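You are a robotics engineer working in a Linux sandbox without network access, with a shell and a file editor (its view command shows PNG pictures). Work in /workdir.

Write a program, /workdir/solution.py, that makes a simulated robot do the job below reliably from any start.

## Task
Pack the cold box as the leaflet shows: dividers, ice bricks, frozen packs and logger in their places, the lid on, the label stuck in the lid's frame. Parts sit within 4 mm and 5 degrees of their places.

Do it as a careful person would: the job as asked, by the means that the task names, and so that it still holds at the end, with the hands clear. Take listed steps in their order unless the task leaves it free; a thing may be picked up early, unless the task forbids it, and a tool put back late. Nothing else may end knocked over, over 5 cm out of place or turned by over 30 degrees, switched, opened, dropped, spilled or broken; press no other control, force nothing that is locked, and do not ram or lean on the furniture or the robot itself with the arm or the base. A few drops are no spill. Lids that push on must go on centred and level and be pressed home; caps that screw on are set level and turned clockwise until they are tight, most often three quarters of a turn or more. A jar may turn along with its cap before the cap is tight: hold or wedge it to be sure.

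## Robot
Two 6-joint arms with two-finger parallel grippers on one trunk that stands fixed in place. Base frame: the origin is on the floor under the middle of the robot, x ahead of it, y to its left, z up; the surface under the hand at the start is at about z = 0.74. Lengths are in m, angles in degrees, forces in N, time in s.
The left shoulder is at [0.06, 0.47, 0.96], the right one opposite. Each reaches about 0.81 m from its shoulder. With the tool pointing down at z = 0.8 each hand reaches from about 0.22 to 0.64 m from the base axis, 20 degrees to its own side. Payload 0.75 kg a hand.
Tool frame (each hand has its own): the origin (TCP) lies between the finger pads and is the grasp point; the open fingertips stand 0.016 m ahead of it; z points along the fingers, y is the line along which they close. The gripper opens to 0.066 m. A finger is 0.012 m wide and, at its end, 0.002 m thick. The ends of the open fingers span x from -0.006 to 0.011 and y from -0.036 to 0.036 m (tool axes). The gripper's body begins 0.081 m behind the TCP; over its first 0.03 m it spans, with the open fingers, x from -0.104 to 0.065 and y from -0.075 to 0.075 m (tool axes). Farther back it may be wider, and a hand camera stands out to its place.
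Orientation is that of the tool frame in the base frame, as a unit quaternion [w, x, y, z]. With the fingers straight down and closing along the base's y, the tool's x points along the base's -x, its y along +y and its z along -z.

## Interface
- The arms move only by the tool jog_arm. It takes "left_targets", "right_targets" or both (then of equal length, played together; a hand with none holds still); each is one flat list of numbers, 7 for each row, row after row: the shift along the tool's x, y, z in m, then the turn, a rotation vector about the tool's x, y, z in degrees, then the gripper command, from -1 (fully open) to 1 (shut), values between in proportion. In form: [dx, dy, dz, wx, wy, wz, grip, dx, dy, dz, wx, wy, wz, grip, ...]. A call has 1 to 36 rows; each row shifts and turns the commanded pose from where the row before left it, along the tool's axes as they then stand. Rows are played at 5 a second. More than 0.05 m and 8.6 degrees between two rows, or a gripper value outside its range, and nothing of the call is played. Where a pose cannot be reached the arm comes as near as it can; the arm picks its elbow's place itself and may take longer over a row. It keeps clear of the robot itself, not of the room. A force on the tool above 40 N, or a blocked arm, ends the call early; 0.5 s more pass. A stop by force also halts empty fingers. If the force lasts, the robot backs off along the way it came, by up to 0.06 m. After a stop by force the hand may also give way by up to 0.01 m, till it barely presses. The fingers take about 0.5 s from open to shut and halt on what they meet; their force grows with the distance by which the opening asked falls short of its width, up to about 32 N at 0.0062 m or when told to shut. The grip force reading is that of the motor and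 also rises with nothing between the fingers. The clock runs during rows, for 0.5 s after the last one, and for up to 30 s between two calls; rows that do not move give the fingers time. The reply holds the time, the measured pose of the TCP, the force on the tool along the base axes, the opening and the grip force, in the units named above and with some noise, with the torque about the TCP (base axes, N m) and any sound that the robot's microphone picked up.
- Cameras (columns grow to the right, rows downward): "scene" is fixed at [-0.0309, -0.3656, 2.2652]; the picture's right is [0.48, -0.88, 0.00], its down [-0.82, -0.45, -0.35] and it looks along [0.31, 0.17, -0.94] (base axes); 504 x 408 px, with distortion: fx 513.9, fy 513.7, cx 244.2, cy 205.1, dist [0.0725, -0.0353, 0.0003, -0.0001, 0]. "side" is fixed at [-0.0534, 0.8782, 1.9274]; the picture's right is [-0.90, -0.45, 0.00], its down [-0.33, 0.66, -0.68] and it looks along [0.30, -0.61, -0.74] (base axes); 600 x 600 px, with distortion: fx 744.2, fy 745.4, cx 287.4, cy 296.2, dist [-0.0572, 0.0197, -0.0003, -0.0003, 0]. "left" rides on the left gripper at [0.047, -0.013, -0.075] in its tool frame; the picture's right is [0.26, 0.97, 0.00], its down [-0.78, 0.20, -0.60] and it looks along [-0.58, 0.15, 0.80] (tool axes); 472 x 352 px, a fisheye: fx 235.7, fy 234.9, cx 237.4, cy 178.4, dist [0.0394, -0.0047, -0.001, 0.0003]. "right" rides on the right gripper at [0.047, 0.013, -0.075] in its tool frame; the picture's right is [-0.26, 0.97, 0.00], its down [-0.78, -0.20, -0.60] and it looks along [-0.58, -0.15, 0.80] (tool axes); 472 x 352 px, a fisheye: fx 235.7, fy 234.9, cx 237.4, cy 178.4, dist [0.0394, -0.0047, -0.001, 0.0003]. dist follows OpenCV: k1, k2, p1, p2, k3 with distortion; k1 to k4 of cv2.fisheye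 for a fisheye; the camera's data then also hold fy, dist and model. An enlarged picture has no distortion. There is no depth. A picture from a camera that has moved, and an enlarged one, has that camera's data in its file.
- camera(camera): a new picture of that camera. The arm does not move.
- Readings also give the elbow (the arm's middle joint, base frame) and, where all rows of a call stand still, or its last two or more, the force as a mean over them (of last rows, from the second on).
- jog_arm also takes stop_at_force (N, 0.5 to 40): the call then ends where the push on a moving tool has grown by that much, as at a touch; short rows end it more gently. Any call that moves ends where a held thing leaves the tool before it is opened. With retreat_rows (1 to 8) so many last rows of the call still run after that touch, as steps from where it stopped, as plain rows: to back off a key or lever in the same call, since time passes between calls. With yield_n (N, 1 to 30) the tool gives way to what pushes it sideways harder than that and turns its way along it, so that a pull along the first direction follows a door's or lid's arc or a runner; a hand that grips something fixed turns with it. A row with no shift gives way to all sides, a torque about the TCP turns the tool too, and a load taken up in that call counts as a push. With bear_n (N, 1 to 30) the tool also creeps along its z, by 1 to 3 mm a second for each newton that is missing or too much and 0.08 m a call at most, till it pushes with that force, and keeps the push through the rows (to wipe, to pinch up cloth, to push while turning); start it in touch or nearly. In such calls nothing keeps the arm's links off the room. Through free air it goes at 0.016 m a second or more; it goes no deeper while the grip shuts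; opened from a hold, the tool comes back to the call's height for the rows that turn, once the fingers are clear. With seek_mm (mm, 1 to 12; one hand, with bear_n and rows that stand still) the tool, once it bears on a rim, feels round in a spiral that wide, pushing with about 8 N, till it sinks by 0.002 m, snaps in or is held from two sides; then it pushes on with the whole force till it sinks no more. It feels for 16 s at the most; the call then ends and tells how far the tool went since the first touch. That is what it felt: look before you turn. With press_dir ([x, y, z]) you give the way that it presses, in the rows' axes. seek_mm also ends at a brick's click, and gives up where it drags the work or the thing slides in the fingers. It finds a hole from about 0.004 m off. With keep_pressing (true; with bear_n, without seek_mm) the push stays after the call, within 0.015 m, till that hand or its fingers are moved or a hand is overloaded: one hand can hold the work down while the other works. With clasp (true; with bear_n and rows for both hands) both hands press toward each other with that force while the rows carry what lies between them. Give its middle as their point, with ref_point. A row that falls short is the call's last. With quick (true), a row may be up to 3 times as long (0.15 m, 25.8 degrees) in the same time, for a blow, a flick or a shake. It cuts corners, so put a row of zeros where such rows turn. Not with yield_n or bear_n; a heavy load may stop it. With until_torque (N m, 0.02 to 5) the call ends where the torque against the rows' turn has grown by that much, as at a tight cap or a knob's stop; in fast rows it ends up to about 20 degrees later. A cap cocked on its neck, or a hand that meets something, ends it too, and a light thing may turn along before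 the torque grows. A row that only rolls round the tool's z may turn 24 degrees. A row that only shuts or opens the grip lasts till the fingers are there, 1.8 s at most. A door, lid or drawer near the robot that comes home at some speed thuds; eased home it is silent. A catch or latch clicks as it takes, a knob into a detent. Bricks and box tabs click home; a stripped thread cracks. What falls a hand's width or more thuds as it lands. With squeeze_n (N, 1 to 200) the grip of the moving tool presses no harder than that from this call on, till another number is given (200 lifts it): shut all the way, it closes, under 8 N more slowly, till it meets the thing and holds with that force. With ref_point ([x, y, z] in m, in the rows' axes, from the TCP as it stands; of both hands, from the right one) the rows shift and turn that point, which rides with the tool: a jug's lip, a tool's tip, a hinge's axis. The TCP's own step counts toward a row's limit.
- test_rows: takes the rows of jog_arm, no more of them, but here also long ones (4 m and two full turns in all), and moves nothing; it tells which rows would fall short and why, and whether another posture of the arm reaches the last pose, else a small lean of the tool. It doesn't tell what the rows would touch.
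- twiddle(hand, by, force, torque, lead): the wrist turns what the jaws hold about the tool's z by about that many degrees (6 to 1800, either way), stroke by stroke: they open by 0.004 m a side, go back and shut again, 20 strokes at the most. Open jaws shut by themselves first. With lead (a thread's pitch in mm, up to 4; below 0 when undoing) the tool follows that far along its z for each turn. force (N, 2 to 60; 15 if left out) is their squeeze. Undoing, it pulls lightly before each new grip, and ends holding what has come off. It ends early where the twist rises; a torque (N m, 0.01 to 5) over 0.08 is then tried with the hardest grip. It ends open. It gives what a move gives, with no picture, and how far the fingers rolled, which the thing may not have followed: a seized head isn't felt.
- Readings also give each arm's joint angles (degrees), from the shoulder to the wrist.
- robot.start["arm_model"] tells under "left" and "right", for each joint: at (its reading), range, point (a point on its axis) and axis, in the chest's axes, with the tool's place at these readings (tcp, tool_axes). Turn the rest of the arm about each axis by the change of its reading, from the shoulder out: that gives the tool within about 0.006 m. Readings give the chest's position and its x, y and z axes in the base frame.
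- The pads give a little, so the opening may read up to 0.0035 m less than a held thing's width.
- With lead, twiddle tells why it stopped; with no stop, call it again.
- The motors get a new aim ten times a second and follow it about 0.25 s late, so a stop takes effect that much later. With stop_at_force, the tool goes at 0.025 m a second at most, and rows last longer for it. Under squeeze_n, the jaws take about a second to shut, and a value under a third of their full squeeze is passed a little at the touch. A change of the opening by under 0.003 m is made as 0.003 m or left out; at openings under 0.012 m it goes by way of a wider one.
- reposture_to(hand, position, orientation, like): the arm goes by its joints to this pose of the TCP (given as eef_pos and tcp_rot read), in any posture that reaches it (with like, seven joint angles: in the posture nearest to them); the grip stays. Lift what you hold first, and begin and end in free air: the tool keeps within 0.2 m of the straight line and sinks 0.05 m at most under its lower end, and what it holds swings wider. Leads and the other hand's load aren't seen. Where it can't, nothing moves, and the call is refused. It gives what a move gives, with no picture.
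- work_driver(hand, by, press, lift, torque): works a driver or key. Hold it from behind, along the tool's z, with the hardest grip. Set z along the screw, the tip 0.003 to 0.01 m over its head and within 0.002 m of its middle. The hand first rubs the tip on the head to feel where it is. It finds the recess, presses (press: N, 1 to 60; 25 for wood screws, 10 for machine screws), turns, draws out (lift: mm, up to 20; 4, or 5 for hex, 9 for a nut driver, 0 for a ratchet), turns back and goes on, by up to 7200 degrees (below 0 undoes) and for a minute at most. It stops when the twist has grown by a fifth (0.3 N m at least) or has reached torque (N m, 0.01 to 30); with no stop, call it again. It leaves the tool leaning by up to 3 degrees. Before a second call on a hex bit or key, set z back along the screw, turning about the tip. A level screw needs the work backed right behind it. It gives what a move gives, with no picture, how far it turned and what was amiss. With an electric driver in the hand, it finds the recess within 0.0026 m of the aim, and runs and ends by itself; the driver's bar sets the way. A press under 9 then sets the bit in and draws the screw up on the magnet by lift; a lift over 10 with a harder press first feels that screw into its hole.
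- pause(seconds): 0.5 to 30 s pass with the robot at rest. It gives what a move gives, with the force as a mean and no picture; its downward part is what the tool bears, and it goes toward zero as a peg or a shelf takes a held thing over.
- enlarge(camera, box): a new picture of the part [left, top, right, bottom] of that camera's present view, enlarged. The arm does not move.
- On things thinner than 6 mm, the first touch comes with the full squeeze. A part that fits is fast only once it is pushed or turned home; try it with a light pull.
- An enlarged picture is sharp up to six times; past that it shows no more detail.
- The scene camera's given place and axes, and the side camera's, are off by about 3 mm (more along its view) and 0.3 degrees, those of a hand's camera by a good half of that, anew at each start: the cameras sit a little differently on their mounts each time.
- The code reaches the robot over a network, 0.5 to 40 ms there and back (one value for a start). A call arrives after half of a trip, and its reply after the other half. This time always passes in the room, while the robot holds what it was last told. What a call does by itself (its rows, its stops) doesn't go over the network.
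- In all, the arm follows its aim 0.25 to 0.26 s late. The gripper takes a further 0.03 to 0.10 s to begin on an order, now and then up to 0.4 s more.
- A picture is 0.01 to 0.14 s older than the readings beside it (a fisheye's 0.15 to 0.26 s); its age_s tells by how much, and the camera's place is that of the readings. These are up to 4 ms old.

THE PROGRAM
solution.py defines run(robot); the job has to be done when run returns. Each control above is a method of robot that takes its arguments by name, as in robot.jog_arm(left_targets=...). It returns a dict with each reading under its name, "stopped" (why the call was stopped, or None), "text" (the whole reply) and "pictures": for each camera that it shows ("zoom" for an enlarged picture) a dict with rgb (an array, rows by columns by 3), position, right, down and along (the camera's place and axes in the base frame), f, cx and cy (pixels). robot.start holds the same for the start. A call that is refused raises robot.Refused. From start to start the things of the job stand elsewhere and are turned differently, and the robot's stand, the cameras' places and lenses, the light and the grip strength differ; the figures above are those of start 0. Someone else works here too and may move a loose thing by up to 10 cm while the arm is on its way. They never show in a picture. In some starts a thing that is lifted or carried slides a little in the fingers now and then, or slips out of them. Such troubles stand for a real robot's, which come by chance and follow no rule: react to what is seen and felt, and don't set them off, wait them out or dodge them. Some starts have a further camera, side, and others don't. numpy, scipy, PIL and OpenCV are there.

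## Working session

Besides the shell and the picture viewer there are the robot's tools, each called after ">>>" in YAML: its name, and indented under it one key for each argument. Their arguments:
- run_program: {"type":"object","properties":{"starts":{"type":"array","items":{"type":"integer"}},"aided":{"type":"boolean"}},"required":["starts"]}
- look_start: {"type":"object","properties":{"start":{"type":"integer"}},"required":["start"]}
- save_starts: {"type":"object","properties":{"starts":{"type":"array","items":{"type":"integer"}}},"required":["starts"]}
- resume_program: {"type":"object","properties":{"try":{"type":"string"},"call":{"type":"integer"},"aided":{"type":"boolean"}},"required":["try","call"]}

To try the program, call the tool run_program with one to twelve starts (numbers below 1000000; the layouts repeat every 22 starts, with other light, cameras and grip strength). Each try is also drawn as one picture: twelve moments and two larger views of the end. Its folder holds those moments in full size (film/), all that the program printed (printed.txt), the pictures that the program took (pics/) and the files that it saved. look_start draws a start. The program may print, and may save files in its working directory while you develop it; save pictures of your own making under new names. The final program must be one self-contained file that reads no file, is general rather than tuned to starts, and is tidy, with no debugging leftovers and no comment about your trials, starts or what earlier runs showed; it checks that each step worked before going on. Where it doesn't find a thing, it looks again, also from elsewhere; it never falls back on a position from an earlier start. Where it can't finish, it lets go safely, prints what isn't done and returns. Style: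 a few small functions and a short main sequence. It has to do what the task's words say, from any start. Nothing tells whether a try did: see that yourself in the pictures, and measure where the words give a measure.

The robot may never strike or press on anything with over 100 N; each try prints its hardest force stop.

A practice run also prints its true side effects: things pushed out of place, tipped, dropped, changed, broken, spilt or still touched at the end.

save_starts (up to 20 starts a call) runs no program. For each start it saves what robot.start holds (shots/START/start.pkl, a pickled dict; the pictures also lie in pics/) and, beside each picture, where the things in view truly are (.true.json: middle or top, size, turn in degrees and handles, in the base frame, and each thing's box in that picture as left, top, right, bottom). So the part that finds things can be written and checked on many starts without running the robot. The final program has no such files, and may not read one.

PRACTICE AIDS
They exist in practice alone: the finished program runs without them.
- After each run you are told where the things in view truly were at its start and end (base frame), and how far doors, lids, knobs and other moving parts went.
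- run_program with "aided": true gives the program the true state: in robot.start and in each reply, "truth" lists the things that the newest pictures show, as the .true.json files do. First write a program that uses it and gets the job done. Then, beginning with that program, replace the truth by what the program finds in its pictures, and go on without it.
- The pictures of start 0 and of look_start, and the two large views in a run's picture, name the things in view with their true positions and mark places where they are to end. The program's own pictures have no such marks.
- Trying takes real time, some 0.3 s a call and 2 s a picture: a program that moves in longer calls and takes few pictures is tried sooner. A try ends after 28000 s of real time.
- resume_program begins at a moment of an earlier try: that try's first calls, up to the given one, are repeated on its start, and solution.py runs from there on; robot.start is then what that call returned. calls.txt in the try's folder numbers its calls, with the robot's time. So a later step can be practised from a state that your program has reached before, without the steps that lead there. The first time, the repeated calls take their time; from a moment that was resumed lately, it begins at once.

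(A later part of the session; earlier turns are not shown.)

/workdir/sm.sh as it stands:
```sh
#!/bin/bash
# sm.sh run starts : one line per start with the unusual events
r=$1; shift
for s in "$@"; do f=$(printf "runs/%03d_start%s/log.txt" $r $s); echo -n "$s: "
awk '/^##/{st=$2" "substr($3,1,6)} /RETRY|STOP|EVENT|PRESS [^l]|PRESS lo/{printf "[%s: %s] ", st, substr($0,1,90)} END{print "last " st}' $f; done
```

>>> run_program:
  starts: [24,26,6,43,27,29,30,32,34,36]
  aided: true

```text
start 24: the program ran to its end; ended at 869 s after 409 calls; force stops 0; side effects: none; picture: runs/026_start24/film.png
truly, at the start (base frame, m): card divider middle [0.424, -0.283, 0.799], turned -114.0 degrees; card divider middle [0.408, -0.319, 0.799], turned -114.0 degrees; card divider middle [0.392, -0.356, 0.799], turned -114.0 degrees; card divider middle [0.376, -0.393, 0.799], turned -114.0 degrees; card divider middle [0.36, -0.429, 0.799], turned -114.0 degrees; card divider middle [0.344, -0.466, 0.799], turned -114.0 degrees; ice brick middle [0.554, 0.326, 0.805], turned -77.0 degrees; ice brick middle [0.567, 0.27, 0.805], turned -77.0 degrees; ice brick middle [0.581, 0.213, 0.805], turned -77.0 degrees; frozen portion pack middle [0.357, 0.396, 0.808], turned -83.0 degrees; frozen portion pack middle [0.361, 0.332, 0.808], turned -83.0 degrees; frozen portion pack middle [0.365, 0.268, 0.808], turned -83.0 degrees; frozen portion pack middle [0.369, 0.204, 0.808], turned -83.0 degrees; temperature logger middle [0.604, -0.217, 0.782], turned -58.0 degrees; cold box lid middle [0.651, -0.015, 0.765], turned -90.0 degrees; shipping label middle [0.585, -0.422, 0.815], turned -103.0 degrees
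truly, at the end (base frame, m): card divider middle [0.411, 0.018, 0.818], turned -90.0 degrees; card divider middle [0.412, 0.055, 0.818], turned -90.0 degrees; card divider middle [0.412, 0.094, 0.818], turned -90.0 degrees; card divider middle [0.412, -0.012, 0.818], turned -90.0 degrees; card divider middle [0.411, -0.088, 0.818], turned -90.0 degrees; card divider middle [0.411, -0.051, 0.818], turned -90.0 degrees; ice brick middle [0.414, 0.004, 0.824], turned -90.0 degrees; ice brick middle [0.411, -0.105, 0.824], turned -90.0 degrees; ice brick middle [0.415, 0.108, 0.824], turned -90.0 degrees; frozen portion pack middle [0.414, -0.031, 0.827], turned -90.0 degrees; frozen portion pack middle [0.41, -0.069, 0.827], turned -96.0 degrees; frozen portion pack middle [0.414, 0.037, 0.827], turned -91.0 degrees; frozen portion pack middle [0.414, 0.075, 0.827], turned -90.0 degrees; temperature logger middle [0.412, -0.136, 0.845], turned -89.0 degrees; cold box lid middle [0.41, -0.017, 0.92], turned -90.0 degrees; shipping label middle [0.412, -0.017, 0.925], turned -91.0 degrees
The box is packed.

start 26: the program ran to its end; ended at 996 s after 443 calls; force stops 5, the hardest at 70 N; side effects: none; picture: runs/026_start26/film.png
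truly, at the start (base frame, m): card divider middle [0.393, -0.265, 0.799], turned -92.0 degrees; card divider middle [0.391, -0.305, 0.799], turned -92.0 degrees; card divider middle [0.389, -0.345, 0.799], turned -92.0 degrees; card divider middle [0.388, -0.385, 0.799], turned -92.0 degrees; card divider middle [0.386, -0.425, 0.799], turned -92.0 degrees; card divider middle [0.385, -0.465, 0.799], turned -92.0 degrees; ice brick middle [0.66, 0.323, 0.805], turned -91.0 degrees; ice brick middle [0.659, 0.265, 0.805], turned -91.0 degrees; ice brick middle [0.658, 0.207, 0.805], turned -91.0 degrees; frozen portion pack middle [0.438, 0.404, 0.808], turned -74.0 degrees; frozen portion pack middle [0.452, 0.342, 0.808], turned -74.0 degrees; frozen portion pack middle [0.465, 0.279, 0.808], turned -74.0 degrees; frozen portion pack middle [0.479, 0.217, 0.808], turned -74.0 degrees; temperature logger middle [0.636, -0.233, 0.782], turned -98.0 degrees; cold box lid middle [0.64, -0.004, 0.765], turned -90.0 degrees; shipping label middle [0.59, -0.414, 0.815], turned -113.0 degrees
truly, at the end (base frame, m): card divider middle [0.413, 0.095, 0.818], turned -90.0 degrees; card divider middle [0.411, 0.057, 0.818], turned -90.0 degrees; card divider middle [0.411, 0.018, 0.818], turned -90.0 degrees; card divider middle [0.412, -0.011, 0.818], turned -90.0 degrees; card divider middle [0.411, -0.088, 0.818], turned -90.0 degrees; card divider middle [0.412, -0.049, 0.818], turned -90.0 degrees; ice brick middle [0.413, 0.11, 0.824], turned -90.0 degrees; ice brick middle [0.412, 0.003, 0.824], turned -90.0 degrees; ice brick middle [0.41, -0.103, 0.824], turned -90.0 degrees; frozen portion pack middle [0.412, -0.067, 0.827], turned -87.0 degrees; frozen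 portion pack middle [0.413, 0.039, 0.827], turned -87.0 degrees; frozen portion pack middle [0.414, -0.028, 0.827], turned -87.0 degrees; frozen portion pack middle [0.413, 0.077, 0.827], turned -87.0 degrees; temperature logger middle [0.411, -0.134, 0.845], turned -90.0 degrees; cold box lid middle [0.64, -0.004, 0.765], turned -90.0 degrees; shipping label middle [0.59, -0.414, 0.815], turned -113.0 degrees
Trouble: the pack slipped out
Trouble: the left arm was stopped
Trouble: the left arm was stopped
Trouble: the left arm was stopped
Trouble: the right arm was stopped
Trouble: the right arm was stopped
Not done: lid, label

start 6: the program ran to its end; ended at 930 s after 425 calls; force stops 0; side effects: none; picture: runs/026_start6/film.png
truly, at the start (base frame, m): card divider middle [0.406, -0.24, 0.799], turned -87.0 degrees; card divider middle [0.408, -0.28, 0.799], turned -87.0 degrees; card divider middle [0.41, -0.32, 0.799], turned -87.0 degrees; card divider middle [0.412, -0.36, 0.799], turned -87.0 degrees; card divider middle [0.413, -0.4, 0.799], turned -87.0 degrees; card divider middle [0.415, -0.44, 0.799], turned -87.0 degrees; ice brick middle [0.638, 0.32, 0.805], turned -74.0 degrees; ice brick middle [0.653, 0.264, 0.805], turned -74.0 degrees; ice brick middle [0.669, 0.208, 0.805], turned -74.0 degrees; frozen portion pack middle [0.355, 0.414, 0.808], turned -71.0 degrees; frozen portion pack middle [0.372, 0.352, 0.808], turned -71.0 degrees; frozen portion pack middle [0.388, 0.29, 0.808], turned -71.0 degrees; frozen portion pack middle [0.405, 0.228, 0.808], turned -71.0 degrees; temperature logger middle [0.58, -0.217, 0.782], turned -63.0 degrees; cold box lid middle [0.64, -0.02, 0.765], turned -90.0 degrees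; shipping label middle [0.615, -0.375, 0.815], turned -77.0 degrees
truly, at the end (base frame, m): card divider middle [0.412, 0.095, 0.818], turned -90.0 degrees; card divider middle [0.412, 0.056, 0.818], turned -90.0 degrees; card divider middle [0.41, 0.018, 0.818], turned -90.0 degrees; card divider middle [0.412, -0.087, 0.818], turned -90.0 degrees; card divider middle [0.412, -0.049, 0.818], turned -90.0 degrees; card divider middle [0.412, -0.012, 0.818], turned -90.0 degrees; ice brick middle [0.414, 0.003, 0.824], turned -90.0 degrees; ice brick middle [0.412, -0.102, 0.824], turned -90.0 degrees; ice brick middle [0.413, 0.11, 0.824], turned -90.0 degrees; frozen portion pack middle [0.412, 0.078, 0.827], turned -90.0 degrees; frozen portion pack middle [0.413, 0.037, 0.827], turned -96.0 degrees; frozen portion pack middle [0.413, -0.03, 0.827], turned -89.0 degrees; frozen portion pack middle [0.414, -0.067, 0.827], turned -96.0 degrees; cold box lid middle [0.41, -0.016, 0.92], turned -90.0 degrees; shipping label middle [0.408, -0.015, 0.925], turned -90.0 degrees; cold box middle [0.411, -0.015, 0.823], turned -90.0 degrees
Trouble: the fingers missed the lid
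The box is packed.

start 43: the program ran to its end; ended at 867 s after 408 calls; force stops 0; side effects: none; picture: runs/026_start43/film.png
truly, at the start (base frame, m): card divider middle [0.407, -0.286, 0.799], turned -99.0 degrees; card divider middle [0.401, -0.325, 0.799], turned -99.0 degrees; card divider middle [0.395, -0.365, 0.799], turned -99.0 degrees; card divider middle [0.389, -0.405, 0.799], turned -99.0 degrees; card divider middle [0.383, -0.444, 0.799], turned -99.0 degrees; card divider middle [0.377, -0.484, 0.799], turned -99.0 degrees; ice brick middle [0.585, 0.305, 0.805], turned -98.0 degrees; ice brick middle [0.577, 0.248, 0.805], turned -98.0 degrees; ice brick middle [0.569, 0.191, 0.805], turned -98.0 degrees; frozen portion pack middle [0.395, 0.442, 0.808], turned -87.0 degrees; frozen portion pack middle [0.394, 0.378, 0.808], turned -87.0 degrees; frozen portion pack middle [0.393, 0.314, 0.808], turned -87.0 degrees; frozen portion pack middle [0.392, 0.25, 0.808], turned -87.0 degrees; temperature logger middle [0.555, -0.31, 0.782], turned -100.0 degrees; cold box lid middle [0.651, -0.015, 0.765], turned -90.0 degrees; shipping label middle [0.599, -0.43, 0.815], turned -84.0 degrees
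truly, at the end (base frame, m): card divider middle [0.41, 0.094, 0.818], turned -90.0 degrees; card divider middle [0.41, 0.056, 0.818], turned -90.0 degrees; card divider middle [0.41, 0.018, 0.818], turned -90.0 degrees; card divider middle [0.411, -0.088, 0.818], turned -90.0 degrees; card divider middle [0.409, -0.05, 0.818], turned -90.0 degrees; card divider middle [0.409, -0.013, 0.818], turned -90.0 degrees; ice brick middle [0.412, 0.004, 0.824], turned -90.0 degrees; ice brick middle [0.41, 0.11, 0.824], turned -90.0 degrees; ice brick middle [0.412, -0.101, 0.824], turned -90.0 degrees; frozen portion pack middle [0.413, 0.077, 0.827], turned -88.0 degrees; frozen portion pack middle [0.412, 0.039, 0.827], turned -88.0 degrees; frozen portion pack middle [0.409, -0.031, 0.827], turned -88.0 degrees; frozen portion pack middle [0.409, -0.07, 0.827], turned -88.0 degrees; temperature logger middle [0.41, -0.134, 0.845], turned -90.0 degrees; cold box lid middle [0.409, -0.017, 0.92], turned -90.0 degrees; shipping label middle [0.409, -0.016, 0.926], turned -90.0 degrees
The box is packed.

start 27: the program ran to its end; ended at 923 s after 423 calls; force stops 0; side effects: none; picture: runs/026_start27/film.png
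truly, at the start (base frame, m): card divider middle [0.346, -0.239, 0.799], turned -74.0 degrees; card divider middle [0.357, -0.277, 0.799], turned -74.0 degrees; card divider middle [0.368, -0.315, 0.799], turned -74.0 degrees; card divider middle [0.379, -0.354, 0.799], turned -74.0 degrees; card divider middle [0.391, -0.392, 0.799], turned -74.0 degrees; card divider middle [0.402, -0.431, 0.799], turned -74.0 degrees; ice brick middle [0.591, 0.364, 0.805], turned -88.0 degrees; ice brick middle [0.593, 0.307, 0.805], turned -88.0 degrees; ice brick middle [0.595, 0.249, 0.805], turned -88.0 degrees; frozen portion pack middle [0.405, 0.428, 0.808], turned -94.0 degrees; frozen portion pack middle [0.396, 0.364, 0.808], turned -94.0 degrees; frozen portion pack middle [0.388, 0.301, 0.808], turned -94.0 degrees; frozen portion pack middle [0.379, 0.238, 0.808], turned -94.0 degrees; temperature logger middle [0.597, -0.172, 0.782], turned -88.0 degrees; cold box lid middle [0.647, 0.022, 0.765], turned -88.0 degrees; shipping label middle [0.565, -0.451, 0.815], turned -101.0 degrees
truly, at the end (base frame, m): card divider middle [0.411, 0.095, 0.818], turned -90.0 degrees; card divider middle [0.41, 0.057, 0.818], turned -90.0 degrees; card divider middle [0.41, 0.019, 0.818], turned -90.0 degrees; card divider middle [0.41, -0.087, 0.818], turned -90.0 degrees; card divider middle [0.41, -0.049, 0.818], turned -90.0 degrees; card divider middle [0.412, -0.011, 0.818], turned -90.0 degrees; ice brick middle [0.414, 0.004, 0.824], turned -90.0 degrees; ice brick middle [0.411, 0.111, 0.824], turned -90.0 degrees; ice brick middle [0.411, -0.101, 0.824], turned -91.0 degrees; frozen portion pack middle [0.414, 0.078, 0.827], turned -88.0 degrees; frozen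 portion pack middle [0.413, 0.04, 0.827], turned -88.0 degrees; frozen portion pack middle [0.414, -0.028, 0.827], turned -89.0 degrees; frozen portion pack middle [0.412, -0.066, 0.827], turned -88.0 degrees; temperature logger middle [0.411, -0.134, 0.845], turned -91.0 degrees; cold box lid middle [0.41, -0.015, 0.92], turned -90.0 degrees; shipping label middle [0.411, -0.015, 0.925], turned -90.0 degrees
The box is packed.

start 29: the program ran to its end; ended at 891 s after 418 calls; force stops 0; side effects: none; picture: runs/026_start29/film.png
truly, at the start (base frame, m): card divider middle [0.377, -0.264, 0.799], turned -96.0 degrees; card divider middle [0.373, -0.304, 0.799], turned -96.0 degrees; card divider middle [0.369, -0.344, 0.799], turned -96.0 degrees; card divider middle [0.365, -0.383, 0.799], turned -96.0 degrees; card divider middle [0.361, -0.423, 0.799], turned -96.0 degrees; card divider middle [0.357, -0.463, 0.799], turned -96.0 degrees; ice brick middle [0.605, 0.321, 0.805], turned -62.0 degrees; ice brick middle [0.632, 0.269, 0.805], turned -62.0 degrees; ice brick middle [0.658, 0.218, 0.805], turned -62.0 degrees; frozen portion pack middle [0.37, 0.407, 0.808], turned -74.0 degrees; frozen portion pack middle [0.384, 0.344, 0.808], turned -74.0 degrees; frozen portion pack middle [0.397, 0.282, 0.808], turned -74.0 degrees; frozen portion pack middle [0.411, 0.219, 0.808], turned -74.0 degrees; temperature logger middle [0.644, -0.225, 0.782], turned -99.0 degrees; cold box lid middle [0.649, -0.015, 0.765], turned -90.0 degrees; shipping label middle [0.586, -0.361, 0.815], turned -98.0 degrees
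truly, at the end (base frame, m): card divider middle [0.409, 0.094, 0.818], turned -90.0 degrees; card divider middle [0.41, 0.056, 0.818], turned -90.0 degrees; card divider middle [0.41, 0.018, 0.818], turned -90.0 degrees; card divider middle [0.409, -0.013, 0.818], turned -90.0 degrees; card divider middle [0.41, -0.089, 0.818], turned -90.0 degrees; card divider middle [0.411, -0.05, 0.818], turned -90.0 degrees; ice brick middle [0.413, 0.003, 0.824], turned -90.0 degrees; ice brick middle [0.408, -0.102, 0.824], turned -90.0 degrees; ice brick middle [0.412, 0.11, 0.824], turned -90.0 degrees; frozen portion pack middle [0.411, 0.076, 0.827], turned -89.0 degrees; frozen portion pack middle [0.413, 0.037, 0.827], turned -89.0 degrees; frozen portion pack middle [0.411, -0.03, 0.827], turned -89.0 degrees; frozen portion pack middle [0.413, -0.066, 0.827], turned -88.0 degrees; temperature logger middle [0.41, -0.135, 0.845], turned -91.0 degrees; cold box lid middle [0.409, -0.016, 0.92], turned -90.0 degrees; shipping label middle [0.408, -0.015, 0.925], turned -90.0 degrees
The box is packed.

start 30: the program ran to its end; ended at 860 s after 407 calls; force stops 0; side effects: none; picture: runs/026_start30/film.png
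truly, at the start (base frame, m): card divider middle [0.429, -0.271, 0.799], turned -102.0 degrees; card divider middle [0.42, -0.311, 0.799], turned -102.0 degrees; card divider middle [0.412, -0.35, 0.799], turned -102.0 degrees; card divider middle [0.404, -0.389, 0.799], turned -102.0 degrees; card divider middle [0.396, -0.428, 0.799], turned -102.0 degrees; card divider middle [0.388, -0.467, 0.799], turned -102.0 degrees; ice brick middle [0.642, 0.322, 0.805], turned -118.0 degrees; ice brick middle [0.614, 0.271, 0.805], turned -118.0 degrees; ice brick middle [0.587, 0.22, 0.805], turned -118.0 degrees; frozen portion pack middle [0.376, 0.444, 0.808], turned -77.0 degrees; frozen portion pack middle [0.387, 0.381, 0.808], turned -77.0 degrees; frozen portion pack middle [0.397, 0.317, 0.808], turned -77.0 degrees; frozen portion pack middle [0.408, 0.254, 0.808], turned -77.0 degrees; temperature logger middle [0.56, -0.255, 0.782], turned -74.0 degrees; cold box lid middle [0.646, -0.022, 0.765], turned -92.0 degrees; shipping label middle [0.586, -0.419, 0.815], turned -96.0 degrees
truly, at the end (base frame, m): card divider middle [0.41, 0.018, 0.818], turned -90.0 degrees; card divider middle [0.41, 0.093, 0.818], turned -90.0 degrees; card divider middle [0.41, 0.056, 0.818], turned -90.0 degrees; card divider middle [0.41, -0.012, 0.818], turned -90.0 degrees; card divider middle [0.41, -0.088, 0.818], turned -90.0 degrees; card divider middle [0.41, -0.051, 0.818], turned -90.0 degrees; ice brick middle [0.411, -0.101, 0.824], turned -90.0 degrees; ice brick middle [0.411, 0.11, 0.824], turned -90.0 degrees; ice brick middle [0.413, 0.005, 0.824], turned -90.0 degrees; frozen portion pack middle [0.41, 0.075, 0.827], turned -88.0 degrees; frozen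 portion pack middle [0.411, 0.039, 0.827], turned -88.0 degrees; frozen portion pack middle [0.413, -0.032, 0.827], turned -86.0 degrees; frozen portion pack middle [0.414, -0.069, 0.827], turned -86.0 degrees; temperature logger middle [0.412, -0.134, 0.845], turned -91.0 degrees; cold box lid middle [0.41, -0.017, 0.92], turned -90.0 degrees; shipping label middle [0.41, -0.017, 0.925], turned -91.0 degrees
The box is packed.

start 32: the program ran to its end; ended at 876 s after 409 calls; force stops 0; side effects: none; picture: runs/026_start32/film.png
truly, at the start (base frame, m): card divider middle [0.401, -0.28, 0.799], turned -106.0 degrees; card divider middle [0.39, -0.319, 0.799], turned -106.0 degrees; card divider middle [0.379, -0.357, 0.799], turned -106.0 degrees; card divider middle [0.368, -0.396, 0.799], turned -106.0 degrees; card divider middle [0.357, -0.434, 0.799], turned -106.0 degrees; card divider middle [0.346, -0.473, 0.799], turned -106.0 degrees; ice brick middle [0.674, 0.313, 0.805], turned -119.0 degrees; ice brick middle [0.646, 0.263, 0.805], turned -119.0 degrees; ice brick middle [0.618, 0.212, 0.805], turned -119.0 degrees; frozen portion pack middle [0.343, 0.433, 0.808], turned -86.0 degrees; frozen portion pack middle [0.343, 0.369, 0.808], turned -86.0 degrees; frozen portion pack middle [0.343, 0.305, 0.808], turned -86.0 degrees; frozen portion pack middle [0.343, 0.241, 0.808], turned -86.0 degrees; temperature logger middle [0.619, -0.218, 0.782], turned -88.0 degrees; cold box lid middle [0.651, -0.015, 0.765], turned -90.0 degrees; shipping label middle [0.594, -0.379, 0.815], turned -121.0 degrees
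truly, at the end (base frame, m): card divider middle [0.412, 0.094, 0.818], turned -90.0 degrees; card divider middle [0.413, 0.056, 0.818], turned -90.0 degrees; card divider middle [0.412, 0.017, 0.818], turned -90.0 degrees; card divider middle [0.412, -0.012, 0.818], turned -90.0 degrees; card divider middle [0.412, -0.051, 0.818], turned -90.0 degrees; card divider middle [0.412, -0.089, 0.818], turned -90.0 degrees; ice brick middle [0.415, -0.104, 0.824], turned -90.0 degrees; ice brick middle [0.413, 0.11, 0.824], turned -90.0 degrees; ice brick middle [0.414, 0.002, 0.824], turned -90.0 degrees; frozen portion pack middle [0.411, 0.077, 0.827], turned -89.0 degrees; frozen portion pack middle [0.412, 0.039, 0.827], turned -89.0 degrees; frozen portion pack middle [0.414, -0.029, 0.827], turned -89.0 degrees; frozen portion pack middle [0.411, -0.07, 0.827], turned -92.0 degrees; temperature logger middle [0.413, -0.135, 0.845], turned -90.0 degrees; cold box lid middle [0.413, -0.017, 0.92], turned -90.0 degrees; shipping label middle [0.415, -0.018, 0.925], turned -90.0 degrees
The box is packed.

start 34: the program ran to its end; ended at 891 s after 420 calls; force stops 0; side effects: none; picture: runs/026_start34/film.png
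truly, at the start (base frame, m): card divider middle [0.374, -0.281, 0.799], turned -88.0 degrees; card divider middle [0.376, -0.321, 0.799], turned -88.0 degrees; card divider middle [0.378, -0.361, 0.799], turned -88.0 degrees; card divider middle [0.379, -0.401, 0.799], turned -88.0 degrees; card divider middle [0.381, -0.441, 0.799], turned -88.0 degrees; card divider middle [0.383, -0.481, 0.799], turned -88.0 degrees; ice brick middle [0.629, 0.315, 0.805], turned -104.0 degrees; ice brick middle [0.616, 0.258, 0.805], turned -104.0 degrees; ice brick middle [0.602, 0.202, 0.805], turned -104.0 degrees; frozen portion pack middle [0.379, 0.404, 0.808], turned -96.0 degrees; frozen portion pack middle [0.368, 0.34, 0.808], turned -96.0 degrees; frozen portion pack middle [0.358, 0.277, 0.808], turned -96.0 degrees; frozen portion pack middle [0.347, 0.214, 0.808], turned -96.0 degrees; temperature logger middle [0.516, -0.309, 0.782], turned -85.0 degrees; cold box lid middle [0.651, -0.015, 0.765], turned -90.0 degrees; shipping label middle [0.56, -0.428, 0.815], turned -89.0 degrees
truly, at the end (base frame, m): card divider middle [0.41, 0.093, 0.818], turned -90.0 degrees; card divider middle [0.41, 0.056, 0.818], turned -90.0 degrees; card divider middle [0.411, 0.018, 0.818], turned -90.0 degrees; card divider middle [0.409, -0.012, 0.818], turned -90.0 degrees; card divider middle [0.41, -0.051, 0.818], turned -90.0 degrees; card divider middle [0.411, -0.088, 0.818], turned -90.0 degrees; ice brick middle [0.412, 0.004, 0.824], turned -90.0 degrees; ice brick middle [0.413, 0.11, 0.824], turned -90.0 degrees; ice brick middle [0.408, -0.103, 0.824], turned -90.0 degrees; frozen portion pack middle [0.41, 0.076, 0.827], turned -88.0 degrees; frozen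 portion pack middle [0.413, 0.038, 0.827], turned -88.0 degrees; frozen portion pack middle [0.411, -0.03, 0.827], turned -88.0 degrees; frozen portion pack middle [0.412, -0.07, 0.827], turned -89.0 degrees; temperature logger middle [0.41, -0.136, 0.845], turned -90.0 degrees; cold box lid middle [0.409, -0.017, 0.92], turned -90.0 degrees; shipping label middle [0.409, -0.017, 0.925], turned -90.0 degrees
The box is packed.

start 36: the program ran to its end; ended at 964 s after 455 calls; force stops 0; side effects: none; picture: runs/026_start36/film.png
truly, at the start (base frame, m): card divider middle [0.362, -0.24, 0.799], turned -87.0 degrees; card divider middle [0.364, -0.28, 0.799], turned -87.0 degrees; card divider middle [0.366, -0.32, 0.799], turned -87.0 degrees; card divider middle [0.368, -0.36, 0.799], turned -87.0 degrees; card divider middle [0.37, -0.4, 0.799], turned -87.0 degrees; card divider middle [0.372, -0.44, 0.799], turned -87.0 degrees; ice brick middle [0.69, 0.315, 0.805], turned -129.0 degrees; ice brick middle [0.654, 0.269, 0.805], turned -129.0 degrees; ice brick middle [0.618, 0.224, 0.805], turned -129.0 degrees; frozen portion pack middle [0.408, 0.407, 0.808], turned -82.0 degrees; frozen portion pack middle [0.413, 0.343, 0.808], turned -82.0 degrees; frozen portion pack middle [0.418, 0.279, 0.808], turned -82.0 degrees; frozen portion pack middle [0.423, 0.216, 0.808], turned -82.0 degrees; temperature logger middle [0.538, -0.288, 0.782], turned -108.0 degrees; cold box lid middle [0.651, -0.015, 0.765], turned -90.0 degrees; shipping label middle [0.561, -0.426, 0.815], turned -71.0 degrees
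truly, at the end (base frame, m): card divider middle [0.411, 0.094, 0.818], turned -90.0 degrees; card divider middle [0.41, 0.056, 0.818], turned -90.0 degrees; card divider middle [0.41, 0.018, 0.818], turned -90.0 degrees; card divider middle [0.41, -0.012, 0.818], turned -90.0 degrees; card divider middle [0.412, -0.088, 0.818], turned -90.0 degrees; card divider middle [0.412, -0.051, 0.818], turned -90.0 degrees; ice brick middle [0.411, -0.101, 0.824], turned -90.0 degrees; ice brick middle [0.413, 0.108, 0.824], turned -90.0 degrees; ice brick middle [0.412, 0.005, 0.824], turned -90.0 degrees; frozen portion pack middle [0.412, -0.069, 0.827], turned -88.0 degrees; frozen portion pack middle [0.415, 0.077, 0.827], turned -88.0 degrees; frozen portion pack middle [0.411, 0.038, 0.827], turned -88.0 degrees; frozen portion pack middle [0.412, -0.029, 0.827], turned -89.0 degrees; cold box lid middle [0.41, -0.016, 0.92], turned -90.0 degrees; shipping label middle [0.41, -0.017, 0.925], turned -90.0 degrees; cold box middle [0.411, -0.015, 0.823], turned -90.0 degrees
Trouble: the pack slipped out
The box is packed.
```

```bash
cd /workdir && wc -l src/*.py && ./sm.sh 26 24 26 6 43 27 29 30 32 34 36 2>&1 | head -150
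```

```text
   53 src/a_geom.py
  158 src/b_vision.py
  179 src/c_things.py
  253 src/d_arm.py
  127 src/e_scene.py
  212 src/f_job.py
  110 src/g_label.py
   60 src/h_main.py
 1152 total
24: last label 
26: [brick -0.088: RETRY] [pack -0.016: EVENT stopped in row 6 (left hand): the held thing left the tool; the commanded pose is no] [pack -0.016: STOP left stopped in row 6 (left hand): the held thing left the tool; the commanded pose i] [pack -0.016: EVENT the pack slipped out] [lid 0: EVENT stopped in row 33 (left hand): the force on the tool passed its limit at 40 N (the r] [lid 0: STOP left stopped in row 33 (left hand): the force on the tool passed its limit at 40 N (t] [lid 0: EVENT the left arm was stopped] [lid 0: EVENT stopped in row 21 (left hand): the force on the tool passed its limit at 55 N (the r] [lid 0: STOP left stopped in row 21 (left hand): the force on the tool passed its limit at 55 N (t] [lid 0: EVENT the left arm was stopped] [lid 0: EVENT stopped in row 20 (left hand): the force on the tool passed its limit at 53 N (the r] [lid 0: STOP left stopped in row 20 (left hand): the force on the tool passed its limit at 53 N (t] [lid 0: EVENT the left arm was stopped] [lid 0: EVENT not seen lid] [lid 0: EVENT stopped in row 24 (right hand): the force on the tool passed its limit at 70 N (the ] [lid 0: STOP right stopped in row 24 (right hand): the force on the tool passed its limit at 70 N ] [lid 0: EVENT the right arm was stopped] [lid 0: EVENT not seen lid] [lid 0: EVENT stopped in row 23 (right hand): the force on the tool passed its limit at 48 N (the ] [lid 0: STOP right stopped in row 23 (right hand): the force on the tool passed its limit at 48 N ] [lid 0: EVENT the right arm was stopped] last lid 0
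6: [lid 0: EVENT the fingers missed the lid] last label 
43: last label 
27: [label : RETRY label] last label 
29: [brick -0.088: RETRY] last label 
30: last label 
32: last label 
34: [label : RETRY label] last label 
36: [divider 0.003: RETRY] [pack -0.054: EVENT stopped in row 7 (left hand): the held thing left the tool; the commanded pose is no] [pack -0.054: STOP left stopped in row 7 (left hand): the held thing left the tool; the commanded pose i] [pack -0.054: EVENT the pack slipped out] [pack -0.016: RETRY] [label : RETRY label] last label 
```

```bash
cd /workdir && cat src/a_geom.py src/d_arm.py
```

```text
from collections import namedtuple
from functools import partial
from itertools import product

import cv2
import numpy as np
from scipy.linalg import block_diag
from scipy.spatial import ConvexHull
from scipy.spatial.transform import Rotation

MM, DEG = 0.001, np.pi / 180


# ---------------------------------------------------------------- poses

def pose(x=0.0, y=0.0, z=0.0, rx=0.0, ry=0.0, rz=0.0):
    """The 4 x 4 pose of a shift and a rotation vector."""
    out = np.eye(4)
    out[:3, :3] = cv2.Rodrigues(np.array([rx, ry, rz], float))[0]
    out[:3, 3] = x, y, z
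    return out


def six(T):
    """The shift and the rotation vector of a pose."""
    return np.r_[T[:3, 3], Rotation.from_matrix(T[:3, :3]).as_rotvec()]


def apply(T, points):
    return np.asarray(points, float) @ T[:3, :3].T + T[:3, 3]


def nudged(T, step):
    """T shifted along, and turned in its place about, the base's axes."""
    out = pose(0, 0, 0, *step[3:]) @ T
    out[:3, 3] = T[:3, 3] + step[:3]
    return out


def gap(T, goal):
    """The step that nudges T to the goal."""
    return np.r_[goal[:3, 3] - T[:3, 3], six(goal @ inv(T))[3:]]


def raised(T, height):
    return pose(z=max(height - T[2, 3], 0)) @ T


def heading(T):
    return np.arctan2(-T[0, 1], T[1, 1])


inv, norm = np.linalg.inv, np.linalg.norm


# ---------------------------------------------------------------- the arms

OPEN, STRETCH, WRIST = 0.066, 0.603, (0, 0, -0.2)
STIFFNESS = np.array([45, 250, 220, 75, 37, 10])


class Mishap(Exception):
    """A step did not go as it should."""


def tool(x, y, z, pitch, yaw=0.0):
    """The tool's pose with its fingers down, leant forward by pitch and turned by yaw."""
    return pose(x, y, z, rz=yaw) @ pose(ry=np.pi - pitch)


def tips(x, y, z, pitch, yaw=0.0, roll=0.0):
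    """The like for the fingertips' place."""
    return tool(x, y, z, pitch, yaw) @ pose(rz=roll) @ pose(x=-0.0036, z=-0.016)


class Arm:
    """One arm. It learns from its camera how far the true pose lies from the reading, and leads each
    joint by its friction."""

    def __init__(self, robot, side):
        self.robot, self.side, self.sign = robot, side, 1 if side == "left" else -1
        self.shoulder = np.add(robot.start["chest position"], robot.start["arm_model"][side]["point"][1])
        self.held = None
        self.read(robot.start)
        self.aim, self.asked = self.felt, OPEN
        self.mount = inv(self.felt) @ View(robot.start["pictures"][side]).pose
        self.fingers = [make_finger(1), make_finger(-1)]
        self.error = np.zeros(22)
        self.doubt = np.diag(np.r_[[2 * DEG] * 6, [1.5 * DEG] * 4, [5 * MM] * 3, [0.4 * DEG] * 3, [3 * MM] * 3, [1 * DEG] * 3] ** 2)
        self.local = np.zeros(6)
        self.hold, self.source, self.load, self.width = None, None, 0.0, 0.0

    def read(self, reply):
        self.reply = reply
        w, *xyz = reply[self.side + "_tcp_rot"]
        self.felt = pose(*reply[self.side + "_eef_pos"], *Rotation.from_quat([*xyz, w]).as_rotvec())
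        self.opening, self.force = reply[self.side + "_opening"], np.array(reply[self.side + "_contact_force"])
        self.flip = 1 if reply[self.side + "_joint angles"][5] > 0 else -1

    def stretch(self, T):
        return norm(apply(T, WRIST) - self.shoulder)

    def within_reach(self, T):
        """The pose, changed so that the arm is not stretched out, its elbow does not lean back into the
        room and its wrist is not straight."""
        for _ in range(60):
            out = T.copy()
            x, y, z = apply(out, WRIST) - self.shoulder
            nearest = np.sqrt(max(0.3 ** 2 - (z - 0.3) ** 2, 0)) - 0.06
            if np.hypot(x, y) < nearest:
                out[0, 3] += np.sqrt(nearest ** 2 - y ** 2) - x
            out[:2, 3] += np.array([x, y]) * min(0, np.sqrt(STRETCH ** 2 - z ** 2) / np.hypot(x, y) - 1)
            hinge, forearm = self.jacobian(out)[3:, 2:4].T
            if self.flip * np.cross(hinge, forearm) @ out[:3, 2] + 1.5 * abs(hinge @ out[:3, 2]) > 0.3:
                break
            T = nudged(T, np.r_[0, 0, 0, self.flip * DEG * hinge])
        return out

    def strain(self, goal):
        """How badly a true pose suits the arm."""
        T = self.reading_for(goal)
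        roll = np.arccos(self.jacobian(T)[3:, 4] @ T[:3, 1])
        return (np.interp(self.stretch(T), (0.1, 0.24, 0.575, 0.597, 0.7), (0.2, 0, 0, 0.02, 1))
                + 2 * norm(gap(T, self.within_reach(T))) + 2 * max(roll - 167 * DEG, 0))

    def hull(self, opening):
        """Points on the outside of the hand and its cameras, in the tool's frame."""
        half, side = opening / 2 / MM, -13 * self.sign
        runs = [[(x, side + y, z) for x, z in ((38, -82), (56, -68), (68, -86), (50, -99))] for y in (-12, 0, 12)]
        for s in (-1, 1):
            runs += [[(x, s * (half + y), z) for x, y, z in run] for run in (
                [(27, 30, -75), (27, 32, -50), (17, 21, -28), (8.5, 2, 16), (31, 4, -45)],
                [(-15, 30, -75), (-22, 32, -50), (-1, 2, 16)])]
            runs += [[(25, 0, -83), (20, s * 75, -81), (-15, s * 75, -81), (-15, s * 75, -100), (-105, s * 22, -100)],
                     [(20, s * 75, -100), (27, s * 25, -120), (27, s * 25, -175), (50, s * 30, -205)]]
        ends = [(a, b) for run in runs for a, b in zip(np.multiply(run, MM), np.multiply(run[1:], MM))]
        return np.concatenate([np.linspace(a, b, 2 + int(norm(b - a) / 0.005)) for a, b in ends])

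    def jacobian(self, T):
        """How each joint moves the tool at this pose."""
        wrist, span = apply(T, WRIST), self.stretch(T)
        out = (wrist - self.shoulder) / span
        hinge = np.cross((0, 0, 1), out) / norm(out[:2])
        along = (0.306 ** 2 - 0.3 ** 2 + span ** 2) / (2 * span)
        elbow = self.shoulder + along * out + np.sqrt(max(0.306 ** 2 - along ** 2, 1e-4)) * np.cross(out, hinge)
        forearm = (wrist - elbow) / norm(wrist - elbow)
        bend = self.flip * np.cross(forearm, T[:3, 2])
        axes = np.array([(0, 0, 1), hinge, hinge, forearm, bend / (norm(bend) + 1e-9), T[:3, 2]])
        origins = np.array([self.shoulder, self.shoulder, elbow, wrist, wrist, wrist])
        return np.c_[np.cross(axes, T[:3, 3] - origins), axes].T

    def error_terms(self, T):
        """How the tool is moved by joint offsets, sag, a misplaced base and a misplaced hand."""
        joints = self.jacobian(T)
        base = np.eye(6)
        base[:3, 3:] = np.cross(np.eye(3), T[:3, 3] - (0.4, 0, 0.9)).T
        return np.c_[joints, (joints * joints[2] / 0.3)[:, 1:5], base, np.kron(np.eye(2), T[:3, :3])]

    def offset(self, T):
        return self.error_terms(T) @ self.error + self.local

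    @property
    def pose(self):
        return nudged(self.felt, self.offset(self.felt))

    def reading_for(self, goal):
        guess = goal
        for _ in range(3):
            guess = nudged(goal, -self.offset(guess))
        return guess

    def joint_gap(self, T, goal):
        joints, scale = self.jacobian(T), np.array([1, 1, 1, 0.04, 0.04, 0.04])
        return np.linalg.solve(joints.T * scale @ joints + 1e-5 * np.eye(6), joints.T * scale @ gap(T, goal))

    def dead_band(self, T):
        """How far each joint's aim has to lead before the joint follows."""
        lever = norm((apply(T, WRIST) - self.shoulder)[:2])
        return np.array([0.2, 1.45 * lever, 0.46, 0.15, 0.15, 0.25]) * DEG

    def play(self, aims):
        """Sends the aims as rows; tells whether all were played."""
        rows = []
        for aim in aims:
            way = gap(self.aim, aim)
            parts = 1 + int(max(norm(way[:3]) / 0.048, norm(way[3:]) / (8.3 * DEG)))
            for _ in range(parts):
                before, self.aim = self.aim, nudged(self.aim, way / parts)
                step = six(inv(before) @ self.aim)
                rows.append([*step[:3], *step[3:] / DEG, 1 - 2 * self.asked / OPEN])
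        for first in range(0, len(rows), 36):
            self.read(self.robot.jog_arm(**{self.side + "_targets": np.ravel(rows[first:first + 36]).tolist()}))
            for l in self.reply["text"].split("\n"):  # DEV
                if not l.startswith(("left_", "right_", "chest", "t:", "stops so")) and "joints allow" not in l: log("EVENT", l)  # DEV
            if self.reply["stopped"] or "out of reach" in self.reply["text"]:
                log("STOP", self.side, self.reply["stopped"], gap(self.felt, self.aim) / U, self.reply[self.side + "_joint angles"])  # DEV
                self.aim = self.felt
                return False
        return True

    def path(self, goals, speed, ease):
        """The readings on straight lines through the goals."""
        path = [self.felt]
        for goal in goals:
            start = path[-1]
            step = gap(start, self.reading_for(goal))
            count = int(np.ceil(1.3 * max(norm(step[:3]) / (0.2 * speed), norm(step[3:]) / (5 * DEG))))
            for share in np.linspace(0, 1, count + 1)[1:]:
                path.append(self.within_reach(nudged(start, step * (share - ease * np.sin(2 * np.pi * share)))))
        return path

    def move(self, *goals, speed=0.15, wobble=0.0, free=True):
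        """Goes through the true poses given, circling by the wobble; free is false where the hand may touch something."""
        path, aims = self.path(goals, speed, 0 if wobble else 0.05), []
        for before, T in zip(path, path[1:]):
            way, joints = self.joint_gap(before, T), self.jacobian(T)
            lead = self.dead_band(T) * np.tanh(8 * way / (norm(way) + 1e-9))
            if wobble:
                left = len(path) - 2 - len(aims)
                swing = np.array([1.8, 3.3]) * wobble * min(1, left / 6) + self.dead_band(T)[[0, 4]]
                lead[[0, 4]] = 1.25 * swing * np.sin(left * np.pi / 3 + np.array([0, np.pi / 2]))
            aims.append(nudged(T, joints @ (lead + self.load * joints[2] / STIFFNESS)))
        played = self.play(aims + aims[-1:])
        if self.held and self.opening < self.width / 3:
            name, self.held, self.load = self.held.name, None, 0.0
            raise Mishap("the " + name + " slipped out")
        if not played:
            raise Mishap("the " + self.side + " arm was stopped")
        if free:
            miss = gap(path[-1], self.felt)
            self.aim = nudged(self.aim, miss * min(0.2 + norm(miss[:3]) / 0.02, 1))
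        log(" mv", self.side[0], self.reply["t"], np.round(self.pose[:3, 3], 3), "miss", np.round(gap(goals[-1], self.pose) / U, 1), "F", self.force, self.opening)  # DEV

    def bend_wrist(self, flip):
        """Bends the wrist down (1) or up (-1) from the forearm; only a move by the joints gets from one to the other."""
        if flip != self.flip:
            start, end = [tips(0.5, 0.4 * self.sign, 1.04, pitch * DEG, roll=-90 * DEG) for pitch in (90, 35)][::flip]
            self.move(raised(self.pose, 1.0), start)
            like = np.multiply(self.reply[self.side + "_joint angles"], [1, 1, 1, 1, 1, -1, 1]).tolist()
            aim = self.reading_for(end)
            turn = np.roll(Rotation.from_matrix(aim[:3, :3]).as_quat(), 1).tolist()
            self.read(self.robot.reposture_to(hand=self.side, position=aim[:3, 3].tolist(), orientation=turn, like=like))
            log(" repost", gap(aim, self.felt) / U, like, self.reply[self.side + "_joint angles"], self.reply["stopped"])  # DEV
            self.aim = self.felt if self.reply["stopped"] else aim
            if flip != self.flip:
                raise Mishap("the " + self.side + " wrist did not bend over")

    def park(self):
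        """Takes the arm out of the fixed cameras' way."""
        aside = tool(0.15, 0.17 * self.sign, 1.03, 40 * DEG)
        self.bend_wrist(1)
        if norm(gap(self.pose, aside)) > 0.15:
            self.move(raised(self.pose, 1.0), aside)

    def grip(self, opening):
        self.asked = opening
        self.play([self.aim] * 4)
        log(" grip", self.side[0], self.opening, self.reply[self.side + "_grasp_force"])  # DEV

    def take(self, thing, hold, load=0.0, width=0.0):
        """Notes what the fingers have closed on, how it sits in them and where it stood."""
        self.held, self.hold, self.load, self.source, self.width = thing, hold, load, thing.pose, width

    def let_go(self):
        """Opens the fingers a little and draws them off upward."""
        self.grip(min(self.opening + 0.007, OPEN))
        self.held, self.load = None, 0.0
        self.move(raised(pose(z=0.02) @ self.pose, 0.97))

    def picture(self):
        view = View(seen(self.robot.camera(camera=self.side))["pictures"][self.side])
        view.pose = self.place()
        return view

    def place(self):
        """Puts what rides on the hand where the hand is; gives the camera's pose."""
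        hand = self.pose
        for finger, side in zip(self.fingers, (1, -1)):
            finger.pose = hand @ pose(y=side * self.opening / 2)
        if self.held:
            self.held.pose = hand @ self.hold
        return hand @ self.mount

    def find_mount(self):
        """Finds from the fingertips how the camera sits on the hand."""
        given, view = self.mount, self.picture()

        def place(step):
            self.mount = nudged(given, step)
            view.pose = self.place()

        return fit(view, self.fingers, place, [2.5 * MM] * 3 + [0.15 * DEG] * 3)

    def prior(self):
        """The covariance of the hand's true pose before a look."""
        terms = self.error_terms(self.felt)
        return terms @ self.doubt @ terms.T + np.diag(np.repeat([1.2 * MM, 0.3 * DEG], 3) ** 2)

    def learn(self, covariance):
        """Takes what a look has found into the arm's error model."""
        terms, prior = self.error_terms(self.felt), self.prior()
        gain = self.doubt @ terms.T @ inv(prior)
        log("  loc", self.side[0], np.round(self.local / U, 1), "sd", np.round(np.sqrt(np.diag(covariance)) / U, 1), "off", np.round(self.offset(self.felt) / U, 1))  # DEV
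        self.error = self.error + gain @ self.local
        self.doubt = self.doubt - gain @ (prior - covariance) @ gain.T
        self.local = self.local - terms @ gain @ self.local
```

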